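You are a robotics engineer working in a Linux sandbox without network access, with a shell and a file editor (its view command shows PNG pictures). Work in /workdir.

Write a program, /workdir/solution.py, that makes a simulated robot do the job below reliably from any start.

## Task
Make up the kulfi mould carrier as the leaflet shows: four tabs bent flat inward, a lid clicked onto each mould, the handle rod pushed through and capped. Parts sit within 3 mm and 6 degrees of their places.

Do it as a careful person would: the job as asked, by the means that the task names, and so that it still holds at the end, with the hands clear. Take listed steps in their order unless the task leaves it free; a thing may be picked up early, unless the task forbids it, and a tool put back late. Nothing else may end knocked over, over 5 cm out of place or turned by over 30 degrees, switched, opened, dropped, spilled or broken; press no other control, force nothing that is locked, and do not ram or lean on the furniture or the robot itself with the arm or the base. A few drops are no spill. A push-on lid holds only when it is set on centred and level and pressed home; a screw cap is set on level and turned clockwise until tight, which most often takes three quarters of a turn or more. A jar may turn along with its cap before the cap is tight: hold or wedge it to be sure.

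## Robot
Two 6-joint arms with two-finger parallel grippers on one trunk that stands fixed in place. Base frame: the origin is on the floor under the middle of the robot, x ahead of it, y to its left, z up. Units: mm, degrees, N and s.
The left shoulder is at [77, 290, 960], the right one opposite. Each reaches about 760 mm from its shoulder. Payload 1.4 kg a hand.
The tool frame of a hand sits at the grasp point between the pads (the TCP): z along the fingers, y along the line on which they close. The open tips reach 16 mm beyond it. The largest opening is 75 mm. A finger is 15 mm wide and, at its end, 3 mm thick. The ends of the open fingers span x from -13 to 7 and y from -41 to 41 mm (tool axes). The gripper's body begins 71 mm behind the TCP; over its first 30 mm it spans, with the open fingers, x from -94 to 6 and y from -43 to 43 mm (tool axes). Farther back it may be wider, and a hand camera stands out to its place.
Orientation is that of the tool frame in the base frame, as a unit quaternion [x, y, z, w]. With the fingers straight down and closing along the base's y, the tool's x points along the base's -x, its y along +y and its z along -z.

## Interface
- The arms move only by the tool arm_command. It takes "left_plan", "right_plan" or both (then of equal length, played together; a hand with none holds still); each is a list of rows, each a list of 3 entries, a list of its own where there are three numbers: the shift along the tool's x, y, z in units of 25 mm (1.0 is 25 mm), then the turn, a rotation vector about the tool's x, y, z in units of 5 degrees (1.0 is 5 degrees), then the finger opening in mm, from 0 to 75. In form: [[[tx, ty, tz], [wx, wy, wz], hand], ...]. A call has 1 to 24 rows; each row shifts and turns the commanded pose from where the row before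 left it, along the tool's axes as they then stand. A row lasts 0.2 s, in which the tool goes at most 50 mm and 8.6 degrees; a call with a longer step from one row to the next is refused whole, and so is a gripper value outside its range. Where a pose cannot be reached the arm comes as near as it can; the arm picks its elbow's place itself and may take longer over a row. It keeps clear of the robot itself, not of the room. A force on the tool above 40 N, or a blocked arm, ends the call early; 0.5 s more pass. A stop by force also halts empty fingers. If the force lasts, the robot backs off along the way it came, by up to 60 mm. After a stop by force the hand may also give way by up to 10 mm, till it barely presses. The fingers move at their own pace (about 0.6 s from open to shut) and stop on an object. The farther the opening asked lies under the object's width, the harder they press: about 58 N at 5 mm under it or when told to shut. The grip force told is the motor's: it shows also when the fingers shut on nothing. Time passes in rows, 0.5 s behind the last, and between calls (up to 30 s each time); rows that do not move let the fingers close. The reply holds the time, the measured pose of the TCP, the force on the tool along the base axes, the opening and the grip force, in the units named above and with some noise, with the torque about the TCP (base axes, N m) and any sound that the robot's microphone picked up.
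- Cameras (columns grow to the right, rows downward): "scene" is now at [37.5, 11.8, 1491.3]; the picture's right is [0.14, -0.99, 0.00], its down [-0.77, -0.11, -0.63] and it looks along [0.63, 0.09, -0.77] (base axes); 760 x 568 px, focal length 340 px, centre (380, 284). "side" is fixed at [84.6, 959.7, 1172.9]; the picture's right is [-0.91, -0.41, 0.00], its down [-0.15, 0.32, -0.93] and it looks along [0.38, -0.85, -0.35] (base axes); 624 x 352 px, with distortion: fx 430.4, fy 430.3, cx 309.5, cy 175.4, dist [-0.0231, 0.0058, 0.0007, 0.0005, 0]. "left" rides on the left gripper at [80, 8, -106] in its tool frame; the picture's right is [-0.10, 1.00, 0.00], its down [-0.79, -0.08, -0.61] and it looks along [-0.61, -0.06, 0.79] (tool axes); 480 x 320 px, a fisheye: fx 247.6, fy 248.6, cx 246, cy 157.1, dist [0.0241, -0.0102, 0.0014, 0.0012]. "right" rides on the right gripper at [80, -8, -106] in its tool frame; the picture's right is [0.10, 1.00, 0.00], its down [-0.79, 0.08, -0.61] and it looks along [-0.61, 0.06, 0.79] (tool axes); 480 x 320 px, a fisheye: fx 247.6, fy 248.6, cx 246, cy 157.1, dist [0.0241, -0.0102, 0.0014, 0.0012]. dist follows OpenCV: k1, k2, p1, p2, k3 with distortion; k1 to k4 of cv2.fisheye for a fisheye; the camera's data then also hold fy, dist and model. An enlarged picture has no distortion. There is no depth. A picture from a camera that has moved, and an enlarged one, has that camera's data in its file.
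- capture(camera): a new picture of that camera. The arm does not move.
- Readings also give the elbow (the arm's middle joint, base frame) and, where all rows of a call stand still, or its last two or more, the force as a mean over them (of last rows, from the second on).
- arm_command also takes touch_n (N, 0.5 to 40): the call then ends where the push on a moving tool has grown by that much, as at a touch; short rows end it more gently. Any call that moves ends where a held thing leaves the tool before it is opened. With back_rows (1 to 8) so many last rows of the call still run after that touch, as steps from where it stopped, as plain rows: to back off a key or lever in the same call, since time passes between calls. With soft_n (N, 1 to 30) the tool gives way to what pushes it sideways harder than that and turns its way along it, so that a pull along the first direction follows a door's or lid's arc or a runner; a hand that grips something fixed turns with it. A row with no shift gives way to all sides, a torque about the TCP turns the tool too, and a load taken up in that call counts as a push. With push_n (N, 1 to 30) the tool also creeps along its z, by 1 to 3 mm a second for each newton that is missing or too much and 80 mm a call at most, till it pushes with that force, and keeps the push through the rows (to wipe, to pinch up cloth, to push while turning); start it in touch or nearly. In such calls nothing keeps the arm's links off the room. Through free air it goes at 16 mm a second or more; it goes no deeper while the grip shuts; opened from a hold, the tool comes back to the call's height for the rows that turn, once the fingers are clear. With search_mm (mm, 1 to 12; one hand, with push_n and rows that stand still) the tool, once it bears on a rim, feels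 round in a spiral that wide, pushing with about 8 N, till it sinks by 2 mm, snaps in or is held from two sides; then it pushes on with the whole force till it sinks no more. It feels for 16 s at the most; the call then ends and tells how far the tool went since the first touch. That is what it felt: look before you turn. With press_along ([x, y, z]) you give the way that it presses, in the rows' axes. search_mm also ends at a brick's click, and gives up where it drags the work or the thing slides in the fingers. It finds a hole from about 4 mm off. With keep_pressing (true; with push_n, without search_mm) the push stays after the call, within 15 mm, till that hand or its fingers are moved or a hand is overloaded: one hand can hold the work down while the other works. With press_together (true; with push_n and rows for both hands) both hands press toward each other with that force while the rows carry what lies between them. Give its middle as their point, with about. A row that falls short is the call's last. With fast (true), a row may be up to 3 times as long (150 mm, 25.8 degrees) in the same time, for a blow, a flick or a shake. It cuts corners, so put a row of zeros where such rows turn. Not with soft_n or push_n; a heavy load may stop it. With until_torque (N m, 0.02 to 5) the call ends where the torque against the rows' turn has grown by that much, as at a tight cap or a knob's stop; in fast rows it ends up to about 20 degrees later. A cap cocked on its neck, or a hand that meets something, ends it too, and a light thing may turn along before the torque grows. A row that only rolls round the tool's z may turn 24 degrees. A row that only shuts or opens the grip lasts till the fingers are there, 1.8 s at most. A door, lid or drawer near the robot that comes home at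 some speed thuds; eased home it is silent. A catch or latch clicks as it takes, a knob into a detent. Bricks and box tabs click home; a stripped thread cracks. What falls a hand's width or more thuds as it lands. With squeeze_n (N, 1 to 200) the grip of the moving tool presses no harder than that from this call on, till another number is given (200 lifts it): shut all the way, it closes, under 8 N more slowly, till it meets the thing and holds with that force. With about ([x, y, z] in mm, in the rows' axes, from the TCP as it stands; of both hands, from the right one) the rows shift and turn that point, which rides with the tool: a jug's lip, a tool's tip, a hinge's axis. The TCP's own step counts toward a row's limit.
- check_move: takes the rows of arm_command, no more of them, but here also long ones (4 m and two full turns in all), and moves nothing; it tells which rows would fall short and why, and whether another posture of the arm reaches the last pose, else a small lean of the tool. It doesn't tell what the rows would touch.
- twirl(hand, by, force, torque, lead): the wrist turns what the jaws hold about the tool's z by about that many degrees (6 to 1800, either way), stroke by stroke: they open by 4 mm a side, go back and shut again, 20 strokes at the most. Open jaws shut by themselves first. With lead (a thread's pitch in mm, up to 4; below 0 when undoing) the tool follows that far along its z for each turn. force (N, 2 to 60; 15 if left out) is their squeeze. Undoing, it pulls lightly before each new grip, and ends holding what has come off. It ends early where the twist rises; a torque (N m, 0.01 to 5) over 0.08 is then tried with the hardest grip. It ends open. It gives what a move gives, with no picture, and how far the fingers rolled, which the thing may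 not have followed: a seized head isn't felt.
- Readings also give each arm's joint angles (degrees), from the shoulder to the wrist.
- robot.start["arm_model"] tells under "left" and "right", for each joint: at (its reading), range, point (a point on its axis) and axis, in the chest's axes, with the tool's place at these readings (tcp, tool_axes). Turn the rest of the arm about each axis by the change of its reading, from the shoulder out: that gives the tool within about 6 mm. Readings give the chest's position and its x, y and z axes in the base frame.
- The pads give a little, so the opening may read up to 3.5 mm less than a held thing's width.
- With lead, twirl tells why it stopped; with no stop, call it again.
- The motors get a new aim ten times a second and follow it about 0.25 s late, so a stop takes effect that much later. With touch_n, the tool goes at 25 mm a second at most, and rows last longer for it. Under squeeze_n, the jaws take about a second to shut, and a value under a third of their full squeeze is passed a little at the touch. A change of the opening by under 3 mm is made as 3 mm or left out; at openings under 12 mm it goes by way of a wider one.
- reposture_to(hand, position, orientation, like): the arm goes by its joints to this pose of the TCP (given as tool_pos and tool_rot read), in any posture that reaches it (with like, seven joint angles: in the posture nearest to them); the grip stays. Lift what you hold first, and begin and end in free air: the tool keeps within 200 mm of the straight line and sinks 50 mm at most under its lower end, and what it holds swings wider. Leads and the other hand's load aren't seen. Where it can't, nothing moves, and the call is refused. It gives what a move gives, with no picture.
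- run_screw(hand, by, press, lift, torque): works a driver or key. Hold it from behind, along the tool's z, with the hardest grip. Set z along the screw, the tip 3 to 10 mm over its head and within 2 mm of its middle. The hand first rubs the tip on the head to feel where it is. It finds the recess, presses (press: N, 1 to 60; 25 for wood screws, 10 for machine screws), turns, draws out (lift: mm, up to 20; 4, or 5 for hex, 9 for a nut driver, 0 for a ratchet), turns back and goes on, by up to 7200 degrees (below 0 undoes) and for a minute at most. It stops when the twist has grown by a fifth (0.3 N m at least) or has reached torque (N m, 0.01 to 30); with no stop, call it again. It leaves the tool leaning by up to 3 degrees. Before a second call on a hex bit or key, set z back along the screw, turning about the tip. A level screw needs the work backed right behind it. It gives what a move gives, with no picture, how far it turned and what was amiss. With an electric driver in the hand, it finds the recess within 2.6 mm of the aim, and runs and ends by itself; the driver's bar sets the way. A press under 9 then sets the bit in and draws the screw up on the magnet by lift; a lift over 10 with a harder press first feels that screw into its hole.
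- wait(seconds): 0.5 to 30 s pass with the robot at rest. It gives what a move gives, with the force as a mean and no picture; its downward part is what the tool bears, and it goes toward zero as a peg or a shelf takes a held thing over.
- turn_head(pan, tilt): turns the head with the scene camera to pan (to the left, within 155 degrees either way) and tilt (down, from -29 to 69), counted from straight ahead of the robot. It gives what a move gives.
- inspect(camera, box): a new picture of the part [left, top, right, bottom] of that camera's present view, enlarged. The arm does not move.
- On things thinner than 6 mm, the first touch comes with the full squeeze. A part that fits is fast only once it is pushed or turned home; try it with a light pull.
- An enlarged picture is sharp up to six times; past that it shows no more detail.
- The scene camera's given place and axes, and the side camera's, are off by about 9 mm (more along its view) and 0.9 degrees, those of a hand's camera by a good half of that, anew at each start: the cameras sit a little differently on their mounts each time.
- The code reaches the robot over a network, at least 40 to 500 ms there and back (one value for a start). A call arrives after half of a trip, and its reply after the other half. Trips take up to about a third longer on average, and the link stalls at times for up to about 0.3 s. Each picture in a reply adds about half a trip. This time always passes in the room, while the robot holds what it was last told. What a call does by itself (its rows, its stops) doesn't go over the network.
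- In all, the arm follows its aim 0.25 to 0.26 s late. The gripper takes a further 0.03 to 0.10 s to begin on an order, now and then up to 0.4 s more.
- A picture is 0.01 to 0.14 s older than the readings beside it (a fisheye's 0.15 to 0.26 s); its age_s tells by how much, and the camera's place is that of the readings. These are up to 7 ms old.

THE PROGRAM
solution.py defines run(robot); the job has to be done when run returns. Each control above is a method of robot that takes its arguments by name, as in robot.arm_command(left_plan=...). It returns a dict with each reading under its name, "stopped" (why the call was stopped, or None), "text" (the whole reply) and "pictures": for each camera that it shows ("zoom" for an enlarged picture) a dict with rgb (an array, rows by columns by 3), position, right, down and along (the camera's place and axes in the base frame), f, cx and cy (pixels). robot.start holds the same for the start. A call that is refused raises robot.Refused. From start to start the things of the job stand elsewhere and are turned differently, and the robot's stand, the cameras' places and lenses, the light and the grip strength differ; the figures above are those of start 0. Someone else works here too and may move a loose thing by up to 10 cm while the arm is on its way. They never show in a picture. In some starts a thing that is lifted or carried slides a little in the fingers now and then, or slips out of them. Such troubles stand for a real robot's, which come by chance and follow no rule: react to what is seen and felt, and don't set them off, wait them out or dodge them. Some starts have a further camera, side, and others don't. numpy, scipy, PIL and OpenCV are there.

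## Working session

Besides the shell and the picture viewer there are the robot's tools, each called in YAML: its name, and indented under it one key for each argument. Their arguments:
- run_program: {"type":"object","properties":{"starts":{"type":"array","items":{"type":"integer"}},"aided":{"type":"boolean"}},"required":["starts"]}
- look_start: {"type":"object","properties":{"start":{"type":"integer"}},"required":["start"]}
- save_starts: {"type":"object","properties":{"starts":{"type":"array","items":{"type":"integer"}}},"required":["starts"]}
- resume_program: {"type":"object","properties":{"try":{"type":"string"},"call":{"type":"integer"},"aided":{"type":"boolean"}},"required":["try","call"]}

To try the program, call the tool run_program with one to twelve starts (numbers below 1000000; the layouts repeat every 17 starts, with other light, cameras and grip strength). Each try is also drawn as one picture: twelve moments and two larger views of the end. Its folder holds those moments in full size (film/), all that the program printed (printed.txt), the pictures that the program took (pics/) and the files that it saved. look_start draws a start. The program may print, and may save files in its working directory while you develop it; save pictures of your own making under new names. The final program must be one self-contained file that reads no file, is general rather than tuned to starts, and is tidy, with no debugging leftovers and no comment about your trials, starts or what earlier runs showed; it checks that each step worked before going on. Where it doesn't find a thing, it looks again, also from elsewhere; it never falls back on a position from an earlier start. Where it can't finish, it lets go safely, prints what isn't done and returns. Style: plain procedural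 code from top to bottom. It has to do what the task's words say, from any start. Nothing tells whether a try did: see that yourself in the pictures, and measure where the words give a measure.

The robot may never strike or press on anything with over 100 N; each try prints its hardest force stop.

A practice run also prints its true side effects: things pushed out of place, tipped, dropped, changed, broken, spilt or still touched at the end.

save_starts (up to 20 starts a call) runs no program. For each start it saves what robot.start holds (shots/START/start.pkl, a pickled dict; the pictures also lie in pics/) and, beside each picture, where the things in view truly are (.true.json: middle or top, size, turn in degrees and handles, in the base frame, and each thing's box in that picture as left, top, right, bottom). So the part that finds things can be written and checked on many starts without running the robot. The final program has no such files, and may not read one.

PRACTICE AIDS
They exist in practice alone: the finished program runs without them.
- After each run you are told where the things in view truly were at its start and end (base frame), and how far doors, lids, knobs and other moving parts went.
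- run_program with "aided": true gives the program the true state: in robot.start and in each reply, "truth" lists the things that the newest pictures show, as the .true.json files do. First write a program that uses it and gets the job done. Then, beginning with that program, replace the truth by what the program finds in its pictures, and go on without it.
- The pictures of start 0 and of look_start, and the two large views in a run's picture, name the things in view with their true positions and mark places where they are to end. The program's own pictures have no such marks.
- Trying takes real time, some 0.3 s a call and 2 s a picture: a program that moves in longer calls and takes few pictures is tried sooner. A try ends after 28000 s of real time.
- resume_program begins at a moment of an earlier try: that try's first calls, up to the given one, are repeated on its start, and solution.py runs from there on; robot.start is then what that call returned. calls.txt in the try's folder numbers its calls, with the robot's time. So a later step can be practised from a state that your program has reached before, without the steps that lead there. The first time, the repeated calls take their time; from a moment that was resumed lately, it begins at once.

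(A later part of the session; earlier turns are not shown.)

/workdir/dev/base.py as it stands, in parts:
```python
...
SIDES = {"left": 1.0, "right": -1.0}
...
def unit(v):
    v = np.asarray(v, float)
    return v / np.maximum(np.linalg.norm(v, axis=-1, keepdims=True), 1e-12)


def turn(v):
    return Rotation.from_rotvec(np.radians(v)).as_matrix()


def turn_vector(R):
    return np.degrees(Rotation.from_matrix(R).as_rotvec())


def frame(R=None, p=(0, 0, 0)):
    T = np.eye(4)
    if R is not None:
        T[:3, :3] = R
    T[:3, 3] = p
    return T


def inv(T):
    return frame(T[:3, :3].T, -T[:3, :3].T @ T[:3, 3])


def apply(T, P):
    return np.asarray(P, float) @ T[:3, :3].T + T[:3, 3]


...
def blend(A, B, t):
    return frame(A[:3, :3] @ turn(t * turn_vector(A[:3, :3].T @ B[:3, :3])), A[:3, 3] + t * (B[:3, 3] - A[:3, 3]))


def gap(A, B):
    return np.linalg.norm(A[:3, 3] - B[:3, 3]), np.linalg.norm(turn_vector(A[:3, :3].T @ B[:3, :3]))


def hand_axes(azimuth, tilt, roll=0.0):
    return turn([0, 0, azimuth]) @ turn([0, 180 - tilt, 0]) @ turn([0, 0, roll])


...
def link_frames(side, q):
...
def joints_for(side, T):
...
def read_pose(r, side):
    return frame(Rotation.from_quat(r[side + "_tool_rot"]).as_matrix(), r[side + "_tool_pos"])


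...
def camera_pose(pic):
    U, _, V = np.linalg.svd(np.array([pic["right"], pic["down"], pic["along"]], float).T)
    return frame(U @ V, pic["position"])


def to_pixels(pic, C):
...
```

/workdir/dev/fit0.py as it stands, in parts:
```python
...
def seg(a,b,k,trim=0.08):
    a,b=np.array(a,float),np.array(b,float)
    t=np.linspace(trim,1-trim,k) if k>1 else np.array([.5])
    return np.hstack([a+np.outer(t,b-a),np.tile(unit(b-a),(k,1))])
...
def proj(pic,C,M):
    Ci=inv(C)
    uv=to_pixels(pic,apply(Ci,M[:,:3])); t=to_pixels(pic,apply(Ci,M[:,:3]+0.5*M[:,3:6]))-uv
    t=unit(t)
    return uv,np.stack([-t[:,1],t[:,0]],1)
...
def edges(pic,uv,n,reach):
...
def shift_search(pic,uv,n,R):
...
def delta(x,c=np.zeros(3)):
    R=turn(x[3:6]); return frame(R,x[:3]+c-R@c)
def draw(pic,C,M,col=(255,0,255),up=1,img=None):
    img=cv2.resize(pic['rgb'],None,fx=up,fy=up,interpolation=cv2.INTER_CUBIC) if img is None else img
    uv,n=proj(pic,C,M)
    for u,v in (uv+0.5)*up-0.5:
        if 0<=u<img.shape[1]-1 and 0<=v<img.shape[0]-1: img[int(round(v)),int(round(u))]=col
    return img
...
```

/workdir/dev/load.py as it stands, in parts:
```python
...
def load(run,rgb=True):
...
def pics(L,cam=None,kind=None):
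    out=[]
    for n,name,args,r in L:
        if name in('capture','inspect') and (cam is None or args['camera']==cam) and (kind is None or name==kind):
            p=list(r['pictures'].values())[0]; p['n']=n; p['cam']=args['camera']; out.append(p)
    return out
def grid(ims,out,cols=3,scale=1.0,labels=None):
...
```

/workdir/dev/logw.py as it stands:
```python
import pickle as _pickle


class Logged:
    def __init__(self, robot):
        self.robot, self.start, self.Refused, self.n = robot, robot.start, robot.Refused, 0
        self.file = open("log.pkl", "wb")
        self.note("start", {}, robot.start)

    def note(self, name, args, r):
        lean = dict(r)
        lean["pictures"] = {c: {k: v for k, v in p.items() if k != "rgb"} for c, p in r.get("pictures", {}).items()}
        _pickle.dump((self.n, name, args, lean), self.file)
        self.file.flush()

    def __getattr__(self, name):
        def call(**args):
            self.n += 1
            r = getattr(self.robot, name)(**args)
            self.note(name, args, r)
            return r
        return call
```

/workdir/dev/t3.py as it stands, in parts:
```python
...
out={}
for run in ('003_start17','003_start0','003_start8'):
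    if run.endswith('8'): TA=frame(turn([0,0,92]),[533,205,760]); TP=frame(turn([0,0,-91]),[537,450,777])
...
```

```bash
cd /workdir
python3 - <<'E'
import json,glob
for s in (2,4,7,14):
    T={}
    for f in glob.glob(f'/workdir/shots/{s}/pics/*.true.json'):
        for t in json.load(open(f))['things']:
            if t['name']=='kulfi mould':T[tuple(t['centre'])]=t['tilt']
    print(s,T)
E
cat > dev/exp3.py <<'E'
def rows_to(A,B,grip,step=30,ts=6):
    d,a=gap(A,B); n=max(1,int(np.ceil(max(d/step,a/ts)*1.2)))
    t=np.linspace(0,1,n+1); t=0.6*t+0.4*(t*t*(3-2*t))
    P=[blend(A,B,x) for x in t]
    rows=[]
    for a,b in zip(P,P[1:]):
        D=inv(a)@b
        rows.append([list(D[:3,3]/25),list(turn_vector(D[:3,:3])/5),grip])
    return rows
def run(robot):
    robot=Logged(robot)
    import os
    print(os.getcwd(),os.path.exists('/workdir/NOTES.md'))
    aim={s:read_pose(robot.start,s) for s in SIDES}
    def go(side,T,grip=75):
        rows=rows_to(aim[side],T,grip)+[[[0,0,0],[0,0,0],grip]]*3
        for i in range(0,len(rows),24):
            r=robot.arm_command(**{side+'_plan':rows[i:i+24]})
        aim[side]=T
        if [k for k in r if 'reach' in k]: print(robot.n,[r[k] for k in r if 'reach' in k])
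        return r
    S=robot.start['pictures']['scene']; C=inv(camera_pose(S))
    p=np.array([400,60,1080.])
    v=unit(p-S['position']); z=unit(np.cross(v,np.cross([0.1,-1,0],v))); 
    go('left',frame(hand_axes(-40,30),[400,130,1030]))
    for ang,w in ((0,75),(0,0),(90,0),(90,75),(-90,40),(45,40)):
        y=np.cross(z,v); R=np.c_[v,y,z]@turn([0,0,ang])
        T=frame(R,p+R@[44,0,0]); print(joints_for('left',T))
        go('left',T,w)
        u=to_pixels(S,apply(C,apply(T,[-20,0,-70])))
        robot.inspect(camera='scene',box=[int(u[0]-100),int(u[1]-80),int(u[0]+100),int(u[1]+80)])
        if ang==90:
            u=to_pixels(S,apply(C,apply(T,[0,0,-10])))
            robot.inspect(camera='scene',box=[int(u[0]-55),int(u[1]-45),int(u[0]+55),int(u[1]+45)])
E
cat dev/base.py dev/logw.py dev/exp3.py > solution.py
```

```text
2 {(485.0, -185.0, 803.0): 0, (672.0, -184.0, 803.0): 0, (692.0, 63.0, 803.0): 0, (578.0, -197.0, 803.0): 0, (691.0, -9.0, 803.0): 0, (553.0, -87.0, 809.0): 0}
4 {(685.0, -301.0, 803.0): 0, (618.0, -84.0, 803.0): 0, (689.0, -202.0, 803.0): 0, (553.0, -163.0, 809.0): 0, (630.0, -394.0, 803.0): 0, (390.0, -242.0, 803.0): 0}
7 {(691.0, -129.0, 803.0): 0, (495.0, -205.0, 803.0): 0, (666.0, -215.0, 803.0): 0, (634.0, 0.0, 803.0): 0, (616.0, -289.0, 803.0): 0, (617.0, -124.0, 809.0): 0}
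14 {(514.0, -253.0, 803.0): 0, (651.0, -49.0, 803.0): 0, (492.0, 58.0, 803.0): 0, (585.0, 46.0, 803.0): 0, (503.0, -75.0, 809.0): 0, (633.0, -129.0, 803.0): 0}
```

run_program:
  starts: [8]

```text
start 8: the program ran to its end; ended at 34 s after 17 calls; force stops 0; side effects: none; picture: runs/004_start8/film.png
truly, at the start (base frame, mm): carrier pan middle [533.0, 205.0, 786.0], turned 92.0 degrees; hole plate middle [537.0, 450.0, 824.0], turned -91.0 degrees; kulfi mould middle [502.0, -20.0, 803.0], turned -125.0 degrees; kulfi mould middle [689.0, 54.0, 803.0], turned -103.0 degrees; kulfi mould middle [678.0, -17.0, 803.0], turned 150.0 degrees; kulfi mould middle [488.0, -94.0, 803.0], turned 71.0 degrees; kulfi mould middle [690.0, -128.0, 803.0], turned 89.0 degrees; kulfi mould middle [505.0, -180.0, 803.0], turned -143.0 degrees; handle rod middle [409.0, 522.0, 780.0], turned 178.0 degrees; mould lid middle [403.0, -224.0, 766.0], turned 5.0 degrees; mould lid middle [392.0, 88.0, 766.0], turned -158.0 degrees; mould lid middle [414.0, -29.0, 766.0], turned -95.0 degrees; mould lid middle [471.0, 55.0, 766.0], turned -90.0 degrees; mould lid middle [398.0, 339.0, 766.0], turned 118.0 degrees; mould lid middle [608.0, -184.0, 766.0], turned -76.0 degrees; rod cap middle [413.0, 215.0, 768.0], turned -26.0 degrees
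truly, at the end (base frame, mm): carrier pan middle [533.0, 205.0, 786.0], turned 92.0 degrees; hole plate middle [537.0, 450.0, 824.0], turned -91.0 degrees; kulfi mould middle [502.0, -20.0, 803.0], turned -125.0 degrees; kulfi mould middle [689.0, 54.0, 803.0], turned -103.0 degrees; kulfi mould middle [678.0, -17.0, 803.0], turned 150.0 degrees; kulfi mould middle [488.0, -94.0, 803.0], turned 71.0 degrees; kulfi mould middle [690.0, -128.0, 803.0], turned 89.0 degrees; kulfi mould middle [505.0, -180.0, 803.0], turned -143.0 degrees; handle rod middle [409.0, 522.0, 780.0], turned 178.0 degrees; mould lid middle [403.0, -224.0, 766.0], turned 5.0 degrees; mould lid middle [392.0, 88.0, 766.0], turned -158.0 degrees; mould lid middle [414.0, -29.0, 766.0], turned -95.0 degrees; mould lid middle [471.0, 55.0, 766.0], turned -90.0 degrees; mould lid middle [398.0, 339.0, 766.0], turned 118.0 degrees; mould lid middle [608.0, -184.0, 766.0], turned -76.0 degrees; rod cap middle [413.0, 215.0, 768.0], turned -26.0 degrees
/workdir/runs/004_start8 True
[ 12.89009044   7.39044927 131.80160169 -51.21081838  18.06285029
 -39.30543363]
[ 12.89009044   7.39044927 131.80160169 -51.21081838  18.06285029
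 -39.30543363]
[  12.89009044    7.39044927  131.80160169  -51.21081838   18.06285029
 -129.30543363]
6 ['row 17 (row 17: joint 6 at its end (1 is at the shoulder); short by 3.0 mm and 5.0 degrees)']
[  12.89009044    7.39044927  131.80160169  -51.21081838   18.06285029
 -129.30543363]
[ 12.89009044   7.39044927 131.80160169 -51.21081838  18.06285029
  50.69456637]
[ 12.89009044   7.39044927 131.80160169 -51.21081838  18.06285029
 -84.30543363]
```

```bash
cd /workdir; cat > dev/t5.py <<'E'
import sys; sys.path.insert(0,'/workdir/dev')
from load import *
from base import *
L=load('004_start8')
ims=[]
for p in pics(L,'scene','inspect'):
    r=[x[3] for x in L if x[0]<p['n'] and 'left_tool_pos' in x[3]][-1]
    T=read_pose(r,'left'); C=camera_pose(p); e=apply(inv(T),C[:3,3])
    print(p['n'],r['left_width'],e)
    Z,A=np.meshgrid(np.arange(-190,40,0.45),np.arange(-115,115,0.45))
    if abs(e[0])>abs(e[1]): P=np.stack([0*A,A,Z],-1)
    else: P=np.stack([A,0*A,Z],-1)
    uv=to_pixels(p,apply(inv(C)@T,P)).astype(np.float32)
    im=cv2.remap(p['rgb'],uv[...,0],uv[...,1],cv2.INTER_CUBIC)
    im=(255*(im/255.)**0.6).astype(np.uint8)
    for z in range(-180,40,20):
        for a in range(-100,101,20):
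            cv2.circle(im,(int((z+190)/.45),int((a+115)/.45)),1+(z==0 and a==0)*2,(255,0,0),-1)
    ims.append(im)
grid([ims[i] for i in (0,1,2,4,6,7)],'/workdir/dev/a.png',3)
E
python3 dev/t5.py
```

```text
3 75.0 [-596.09    4.19   -2.56]
5 0.0 [-598.4    -0.51   -2.67]
7 0.0 [-125.15  545.33   10.73]
8 0.0 [-125.15  545.33   10.73]
10 75.0 [-128.19  545.34   10.11]
11 75.0 [-128.19  545.34   10.11]
14 40.0 [  24.59 -546.      9.85]
17 40.0 [-481.15  334.71   12.2 ]
```

View /workdir/dev/a.png

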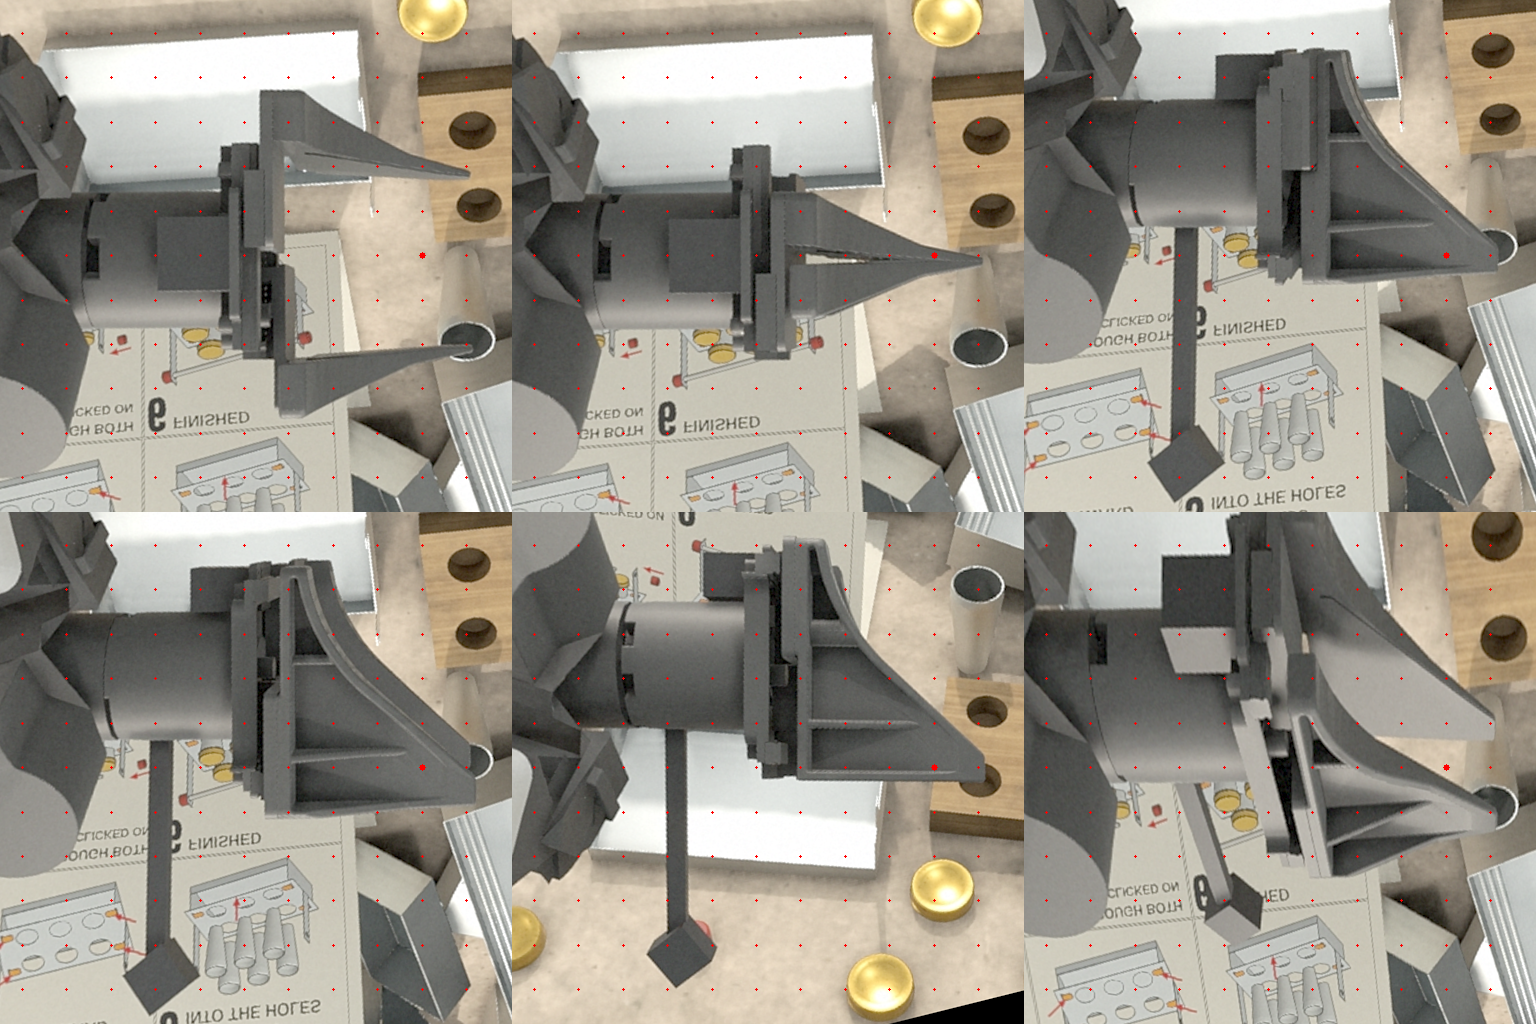

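```bash
cd /workdir
cat > dev/t6.py <<'E'
import sys; sys.path.insert(0,'/workdir/dev')
from load import *
from fit0 import *
from scipy.optimize import least_squares
ZS=[16,8,-2,-14,-30,-48]
def fingers(x,w):
    xs,ts=x[:6],x[6:12];M=[]
    for s in(-1,1):
        h=w/2
        inner=[(6.5,s*h,16)]+[(a,s*h,z) for a,z in zip(xs,ZS)]
        outer=[(6.5,s*h,16)]+[(6.5,s*(h+t),z) for t,z in zip(ts,ZS)]
        for k,(a,b) in enumerate(zip(inner,inner[1:])): M.append(np.c_[seg(a,b,6),np.full(6,w>=40 and k<5)])
        for k,(a,b) in enumerate(zip(outer,outer[1:])): M.append(np.c_[seg(a,b,6 if k else 2,0.08 if k else .35),np.ones(6 if k else 2)])
    return np.vstack(M)
x0=np.array([-7,-15,-24,-36,-52,-70,2.3,3.2,4.2,7.5,13,20.])
MO={'left':frame(turn([-28.47,-31.33,91.8]),[79.6,8,-106.6]),'right':frame(turn([-30.56,-27.73,81.1]),[79.6,-8,-106.6])}
G=[]
for run in ('003_start17','003_start0','003_start8'):
    L=load(run);V=[]
    for p in pics(L,'left','inspect')+pics(L,'left','capture')[-4:]:
        r=[x[3] for x in L if x[0]<p['n'] and 'left_tool_pos' in x[3]][-1]
        p['cam']=None;V.append((p,r['left_width']))
    G.append([MO['left'],V])
ms=[]
for s in range(17):
    d=pickle.load(open(f'/workdir/shots/{s}/start.pkl','rb'))
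    for side in SIDES:
        ms.append(np.r_[SIDES[side],(inv(read_pose(d,side))@camera_pose(d['pictures'][side]))[:3,3],turn_vector((inv(read_pose(d,side))@camera_pose(d['pictures'][side]))[:3,:3])])
ms=np.array(ms);print(ms[::2].mean(0),ms[1::2].mean(0))
def dark_edges(p,uv,n,reach,sign):
    return edges(p,uv,n,reach)
for g in G:
    p,w=g[1][4];M=fingers(x0,w);M=M[M[:,6]>0]
    uv,n=proj(p,g[0],M);d,_=shift_search(p,uv,n,14)
    g[0]=g[0]@delta(np.r_[-d*130/247,0,0,0,0]);print(d)
x=x0.copy()
for reach in (10,10,6,6,4,3,2,2):
    obs=[]
    for C,V in G:
        for p,w in V:
            M=fingers(x,w);uv,n=proj(p,C,M);off,wt=edges(p,uv,n,reach);obs.append((uv,n,off,wt**3*M[:,6]))
    def f(y):
        R=[];k=0
        for i,(C,V) in enumerate(G):
            for p,w in V:
                uv,n,off,wt=obs[k];k+=1
                R.append(wt*(((proj(p,C@delta(y[12+6*i:18+6*i]),fingers(x+y[:12],w))[0]-uv)*n).sum(1)-off))
            E=inv(MO['left'])@C@delta(y[12+6*i:18+6*i]);R.append(np.r_[E[:3,3]/4,turn_vector(E[:3,:3])/0.15])
        return np.concatenate(R+[(x+y[:12]-x0)/(3 if reach<7 else .3)])
    y=least_squares(f,np.zeros(12+18),loss='cauchy',f_scale=reach/4,max_nfev=8).x
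    x=x+y[:12]
    for i,g in enumerate(G): g[0]=g[0]@delta(y[12+6*i:18+6*i])
print(x)
for g in G:
    E=inv(MO['left'])@g[0];print(E[:3,3],turn_vector(E[:3,:3]))
grid([draw(p,G[i][0],(lambda M:M[M[:,6]>0])(fingers(x,w)),col=(255,0,0))[180:] for i,k in ((0,0),(1,1),(2,3)) for p,w in [G[i][1][k]]],'/workdir/dev/a.png',3)
E
python3 dev/t6.py
```

```text
[   1.     79.57    7.83 -106.88  -28.47  -31.36   91.79] [  -1.     79.72   -7.77 -106.41  -30.54  -27.75   81.1 ]
[-1  6]
[ 1 -6]
[ 6 -1]
[ -4.3  -13.03 -21.08 -28.48 -39.54 -70.     2.76   4.03   5.41   7.31  13.36  19.96]
[ 0.17  4.75 -6.76] [2.7  0.08 0.14]
[-1.67  8.14  0.78] [ 2.65  0.16 -0.28]
[-3.23  5.78 -0.2 ] [ 2.62 -0.03 -0.  ]
```

View /workdir/dev/a.png

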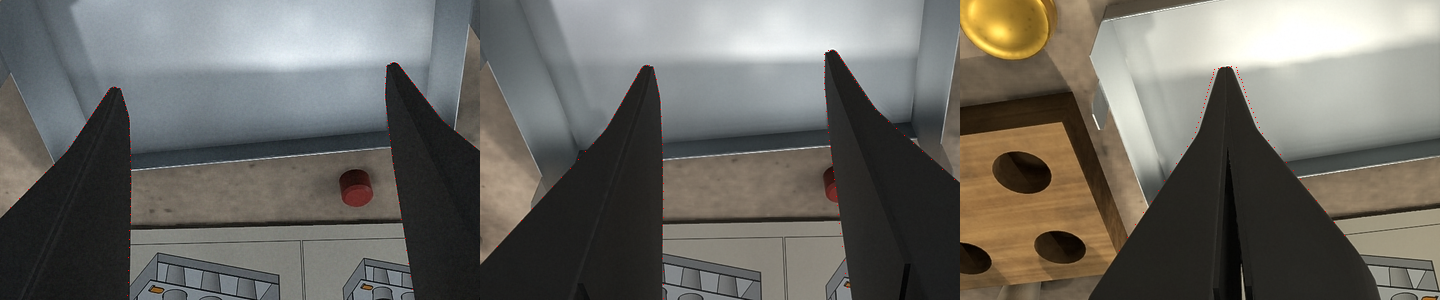

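```bash
cd /workdir; cat > dev/t6.py <<'E'
import sys; sys.path.insert(0,'/workdir/dev')
from load import *
from fit0 import *
from scipy.optimize import least_squares
ZS=[16,8,-2,-14,-30,-48]
def fingers(x,w):
    xs,ts,ys,xo=x[:6],x[6:12],x[12:18],x[18:24];M=[]
    for s in(-1,1):
        h=w/2
        inner=[(xo[0],s*(h+ys[0]),16)]+[(a,s*(h+y),z) for a,y,z in zip(xs,ys,ZS)]
        outer=[(xo[0],s*(h+ys[0]),16)]+[(a,s*(h+t),z) for a,t,z in zip(xo,ts,ZS)]
        for k,(a,b) in enumerate(zip(inner,inner[1:])): M.append(np.c_[seg(a,b,6),np.full(6,w>=40 and k<5)])
        for k,(a,b) in enumerate(zip(outer,outer[1:])): M.append(np.c_[seg(a,b,6 if k else 2,0.08 if k else .35),np.ones(6 if k else 2)])
    return np.vstack(M)
x0=np.array([-7,-15,-24,-36,-52,-70,2.3,3.2,4.2,7.5,13,20.,0,0,0,0,0,0]+[6.5]*6)
MO={'left':frame(turn([-28.47,-31.36,91.79]),[79.65,7.8,-106.65]),'right':frame(turn([-30.54,-27.75,81.1]),[79.65,-7.8,-106.65])}
G=[]
for run in ('003_start17','003_start0','003_start8'):
    L=load(run);V=[]
    for p in pics(L,'left','capture')[-4:-1]+pics(L,'left','inspect')[:3]:
        r=[x[3] for x in L if x[0]<p['n'] and 'left_tool_pos' in x[3]][-1]
        p['cam']=None;V.append((p,r['left_width']))
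    G.append([MO['left'],V,'left'])
for s in range(1,17):
    d=pickle.load(open(f'/workdir/shots/{s}/start.pkl','rb'))
    G.append([MO['left'],[(d['pictures']['left'],75)],'left'])
for g in G:
    p,w=g[1][0];M=fingers(x0,w);M=M[M[:,6]>0]
    uv,n=proj(p,g[0],M);d,_=shift_search(p,uv,n,18)
    g[0]=g[0]@delta(np.r_[-d*130/247,0,0,0,0])
x=x0.copy()
for reach in (10,10,6,6,4,3,2,2):
    obs=[]
    for C,V,_ in G:
        for p,w in V:
            M=fingers(x,w);uv,n=proj(p,C,M);off,wt=edges(p,uv,n,reach);obs.append((uv,n,off,wt**3*M[:,6]))
    def f(y):
        R=[];k=0;MM={}
        for i,(C,V,side) in enumerate(G):
            Ci=C@delta(y[24+6*i:30+6*i])
            for p,w in V:
                uv,n,off,wt=obs[k];k+=1
                if w not in MM: MM[w]=fingers(x+y[:24],w)
                r=wt*(((to_pixels(p,apply(inv(Ci),MM[w][:,:3]))-uv)*n).sum(1)-off)/(reach/4)
                R.append(np.sign(r)*np.sqrt(np.log1p(r*r)))
            E=inv(MO[side])@Ci;R.append(np.r_[E[:3,3]/3.3,turn_vector(E[:3,:3])/0.3]*2)
        sg=np.full(24,5. if reach<7 else .5);sg[12]=0.3;sg[18]=0.3
        return np.concatenate(R+[(x+y[:24]-x0)/sg])
    y=least_squares(f,np.zeros(24+6*len(G)),max_nfev=5).x
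    x=x+y[:24]
    for i,g in enumerate(G): g[0]=g[0]@delta(y[24+6*i:30+6*i])
print(x.reshape(4,6))
E=np.array([np.r_[(inv(MO['left'])@g[0])[:3,3],turn_vector((inv(MO['left'])@g[0])[:3,:3])] for g in G]);print(E[:3],E.mean(0),E.std(0))
grid([draw(p,G[i][0],(lambda M:M[M[:,6]>0])(fingers(x,w)),col=(255,0,0))[180:] for i,k in ((0,3),(1,4),(2,5)) for p,w in [G[i][1][k]]],'/workdir/dev/a.png',3)
E
python3 dev/t6.py
```

```text
[[ -5.25 -10.94 -20.28 -31.27 -45.08 -70.  ]
 [  2.85   4.08   6.09   7.71  14.96  22.47]
 [  0.26  -0.06   0.18   0.99   1.86   0.  ]
 [  5.52   5.99   5.52   6.71   6.32   6.3 ]]
[[-0.06 -2.03 -7.82 -0.24  0.29  0.21]
 [-2.05  2.09 -0.39 -0.16  0.41 -0.16]
 [-3.26 -0.34 -1.34 -0.18  0.09  0.17]] [-0.72 -1.56 -0.23  0.04  0.05  0.05] [2.37 3.19 5.   0.15 0.14 0.23]
```

```bash
cd /workdir
cat > dev/exp4.py <<'E'
def rows_to(side,A,B,grip):
    qa,qb=joints_for(side,A),joints_for(side,B)
    d,a=gap(A,B); n=max(2,int(np.ceil(max(d/25,a/4.5))))
    t=np.linspace(0,1,n+1); t=0.6*t+0.4*(t*t*(3-2*t))
    P=[link_frames(side,qa+x*(qb-qa))[-1] for x in t]
    rows=[]
    for a,b in zip(P,P[1:]):
        D=inv(a)@b
        rows.append([list(D[:3,3]/25),list(turn_vector(D[:3,:3])/5),grip])
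    return rows
def run(robot):
    robot=Logged(robot)
    aim={s:read_pose(robot.start,s) for s in SIDES}
    def go(side,T,grip=75):
        rows=rows_to(side,aim[side],T,grip)+[[[0,0,0],[0,0,0],grip]]*1
        for i in range(0,len(rows),24):
            r=robot.arm_command(**{side+'_plan':rows[i:i+24]})
        aim[side]=T
        if [k for k in r if 'reach' in k]: print(robot.n,[r[k] for k in r if 'reach' in k])
        return r
    park={s:frame(hand_axes(72*k,12),[160,610*k,1000]) for s,k in SIDES.items()}
    for s in SIDES: go(s,park[s])
    robot.turn_head(pan=10,tilt=55)
    S=robot.capture(camera='scene')['pictures']['scene']; C=inv(camera_pose(S))
    for y0,y1 in ((-470,-20),(-110,340),(280,730)):
        uv=to_pixels(S,apply(C,[(x,y,z) for x,z in((310,760),(740,850)) for y in (y0,y1)]))
        lo,hi=np.maximum(uv.min(0),0),np.minimum(uv.max(0),[759,567])
        robot.inspect(camera='scene',box=[int(lo[0]),int(lo[1]),int(hi[0]),int(hi[1])])
    for s,views in (('left',[(0,5,0,(420,330,945)),(-25,10,50,(430,150,935)),(-10,25,0,(480,330,960)),(-20,5,-60,(420,230,940))]),
                    ('right',[(0,5,0,(400,-200,935)),(30,10,-45,(410,-50,935)),(35,25,0,(440,20,950)),(20,5,50,(420,-120,935))])):
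        for k,(az,tilt,roll,p) in enumerate(views):
            go(s,frame(hand_axes(az,tilt,roll),p)); robot.capture(camera=s)
            if k==0: robot.inspect(camera=s,box=[150,90,340,250])
        go(s,park[s])
E
cat dev/base.py dev/logw.py dev/exp4.py > solution.py
```

```text
(no output)
```

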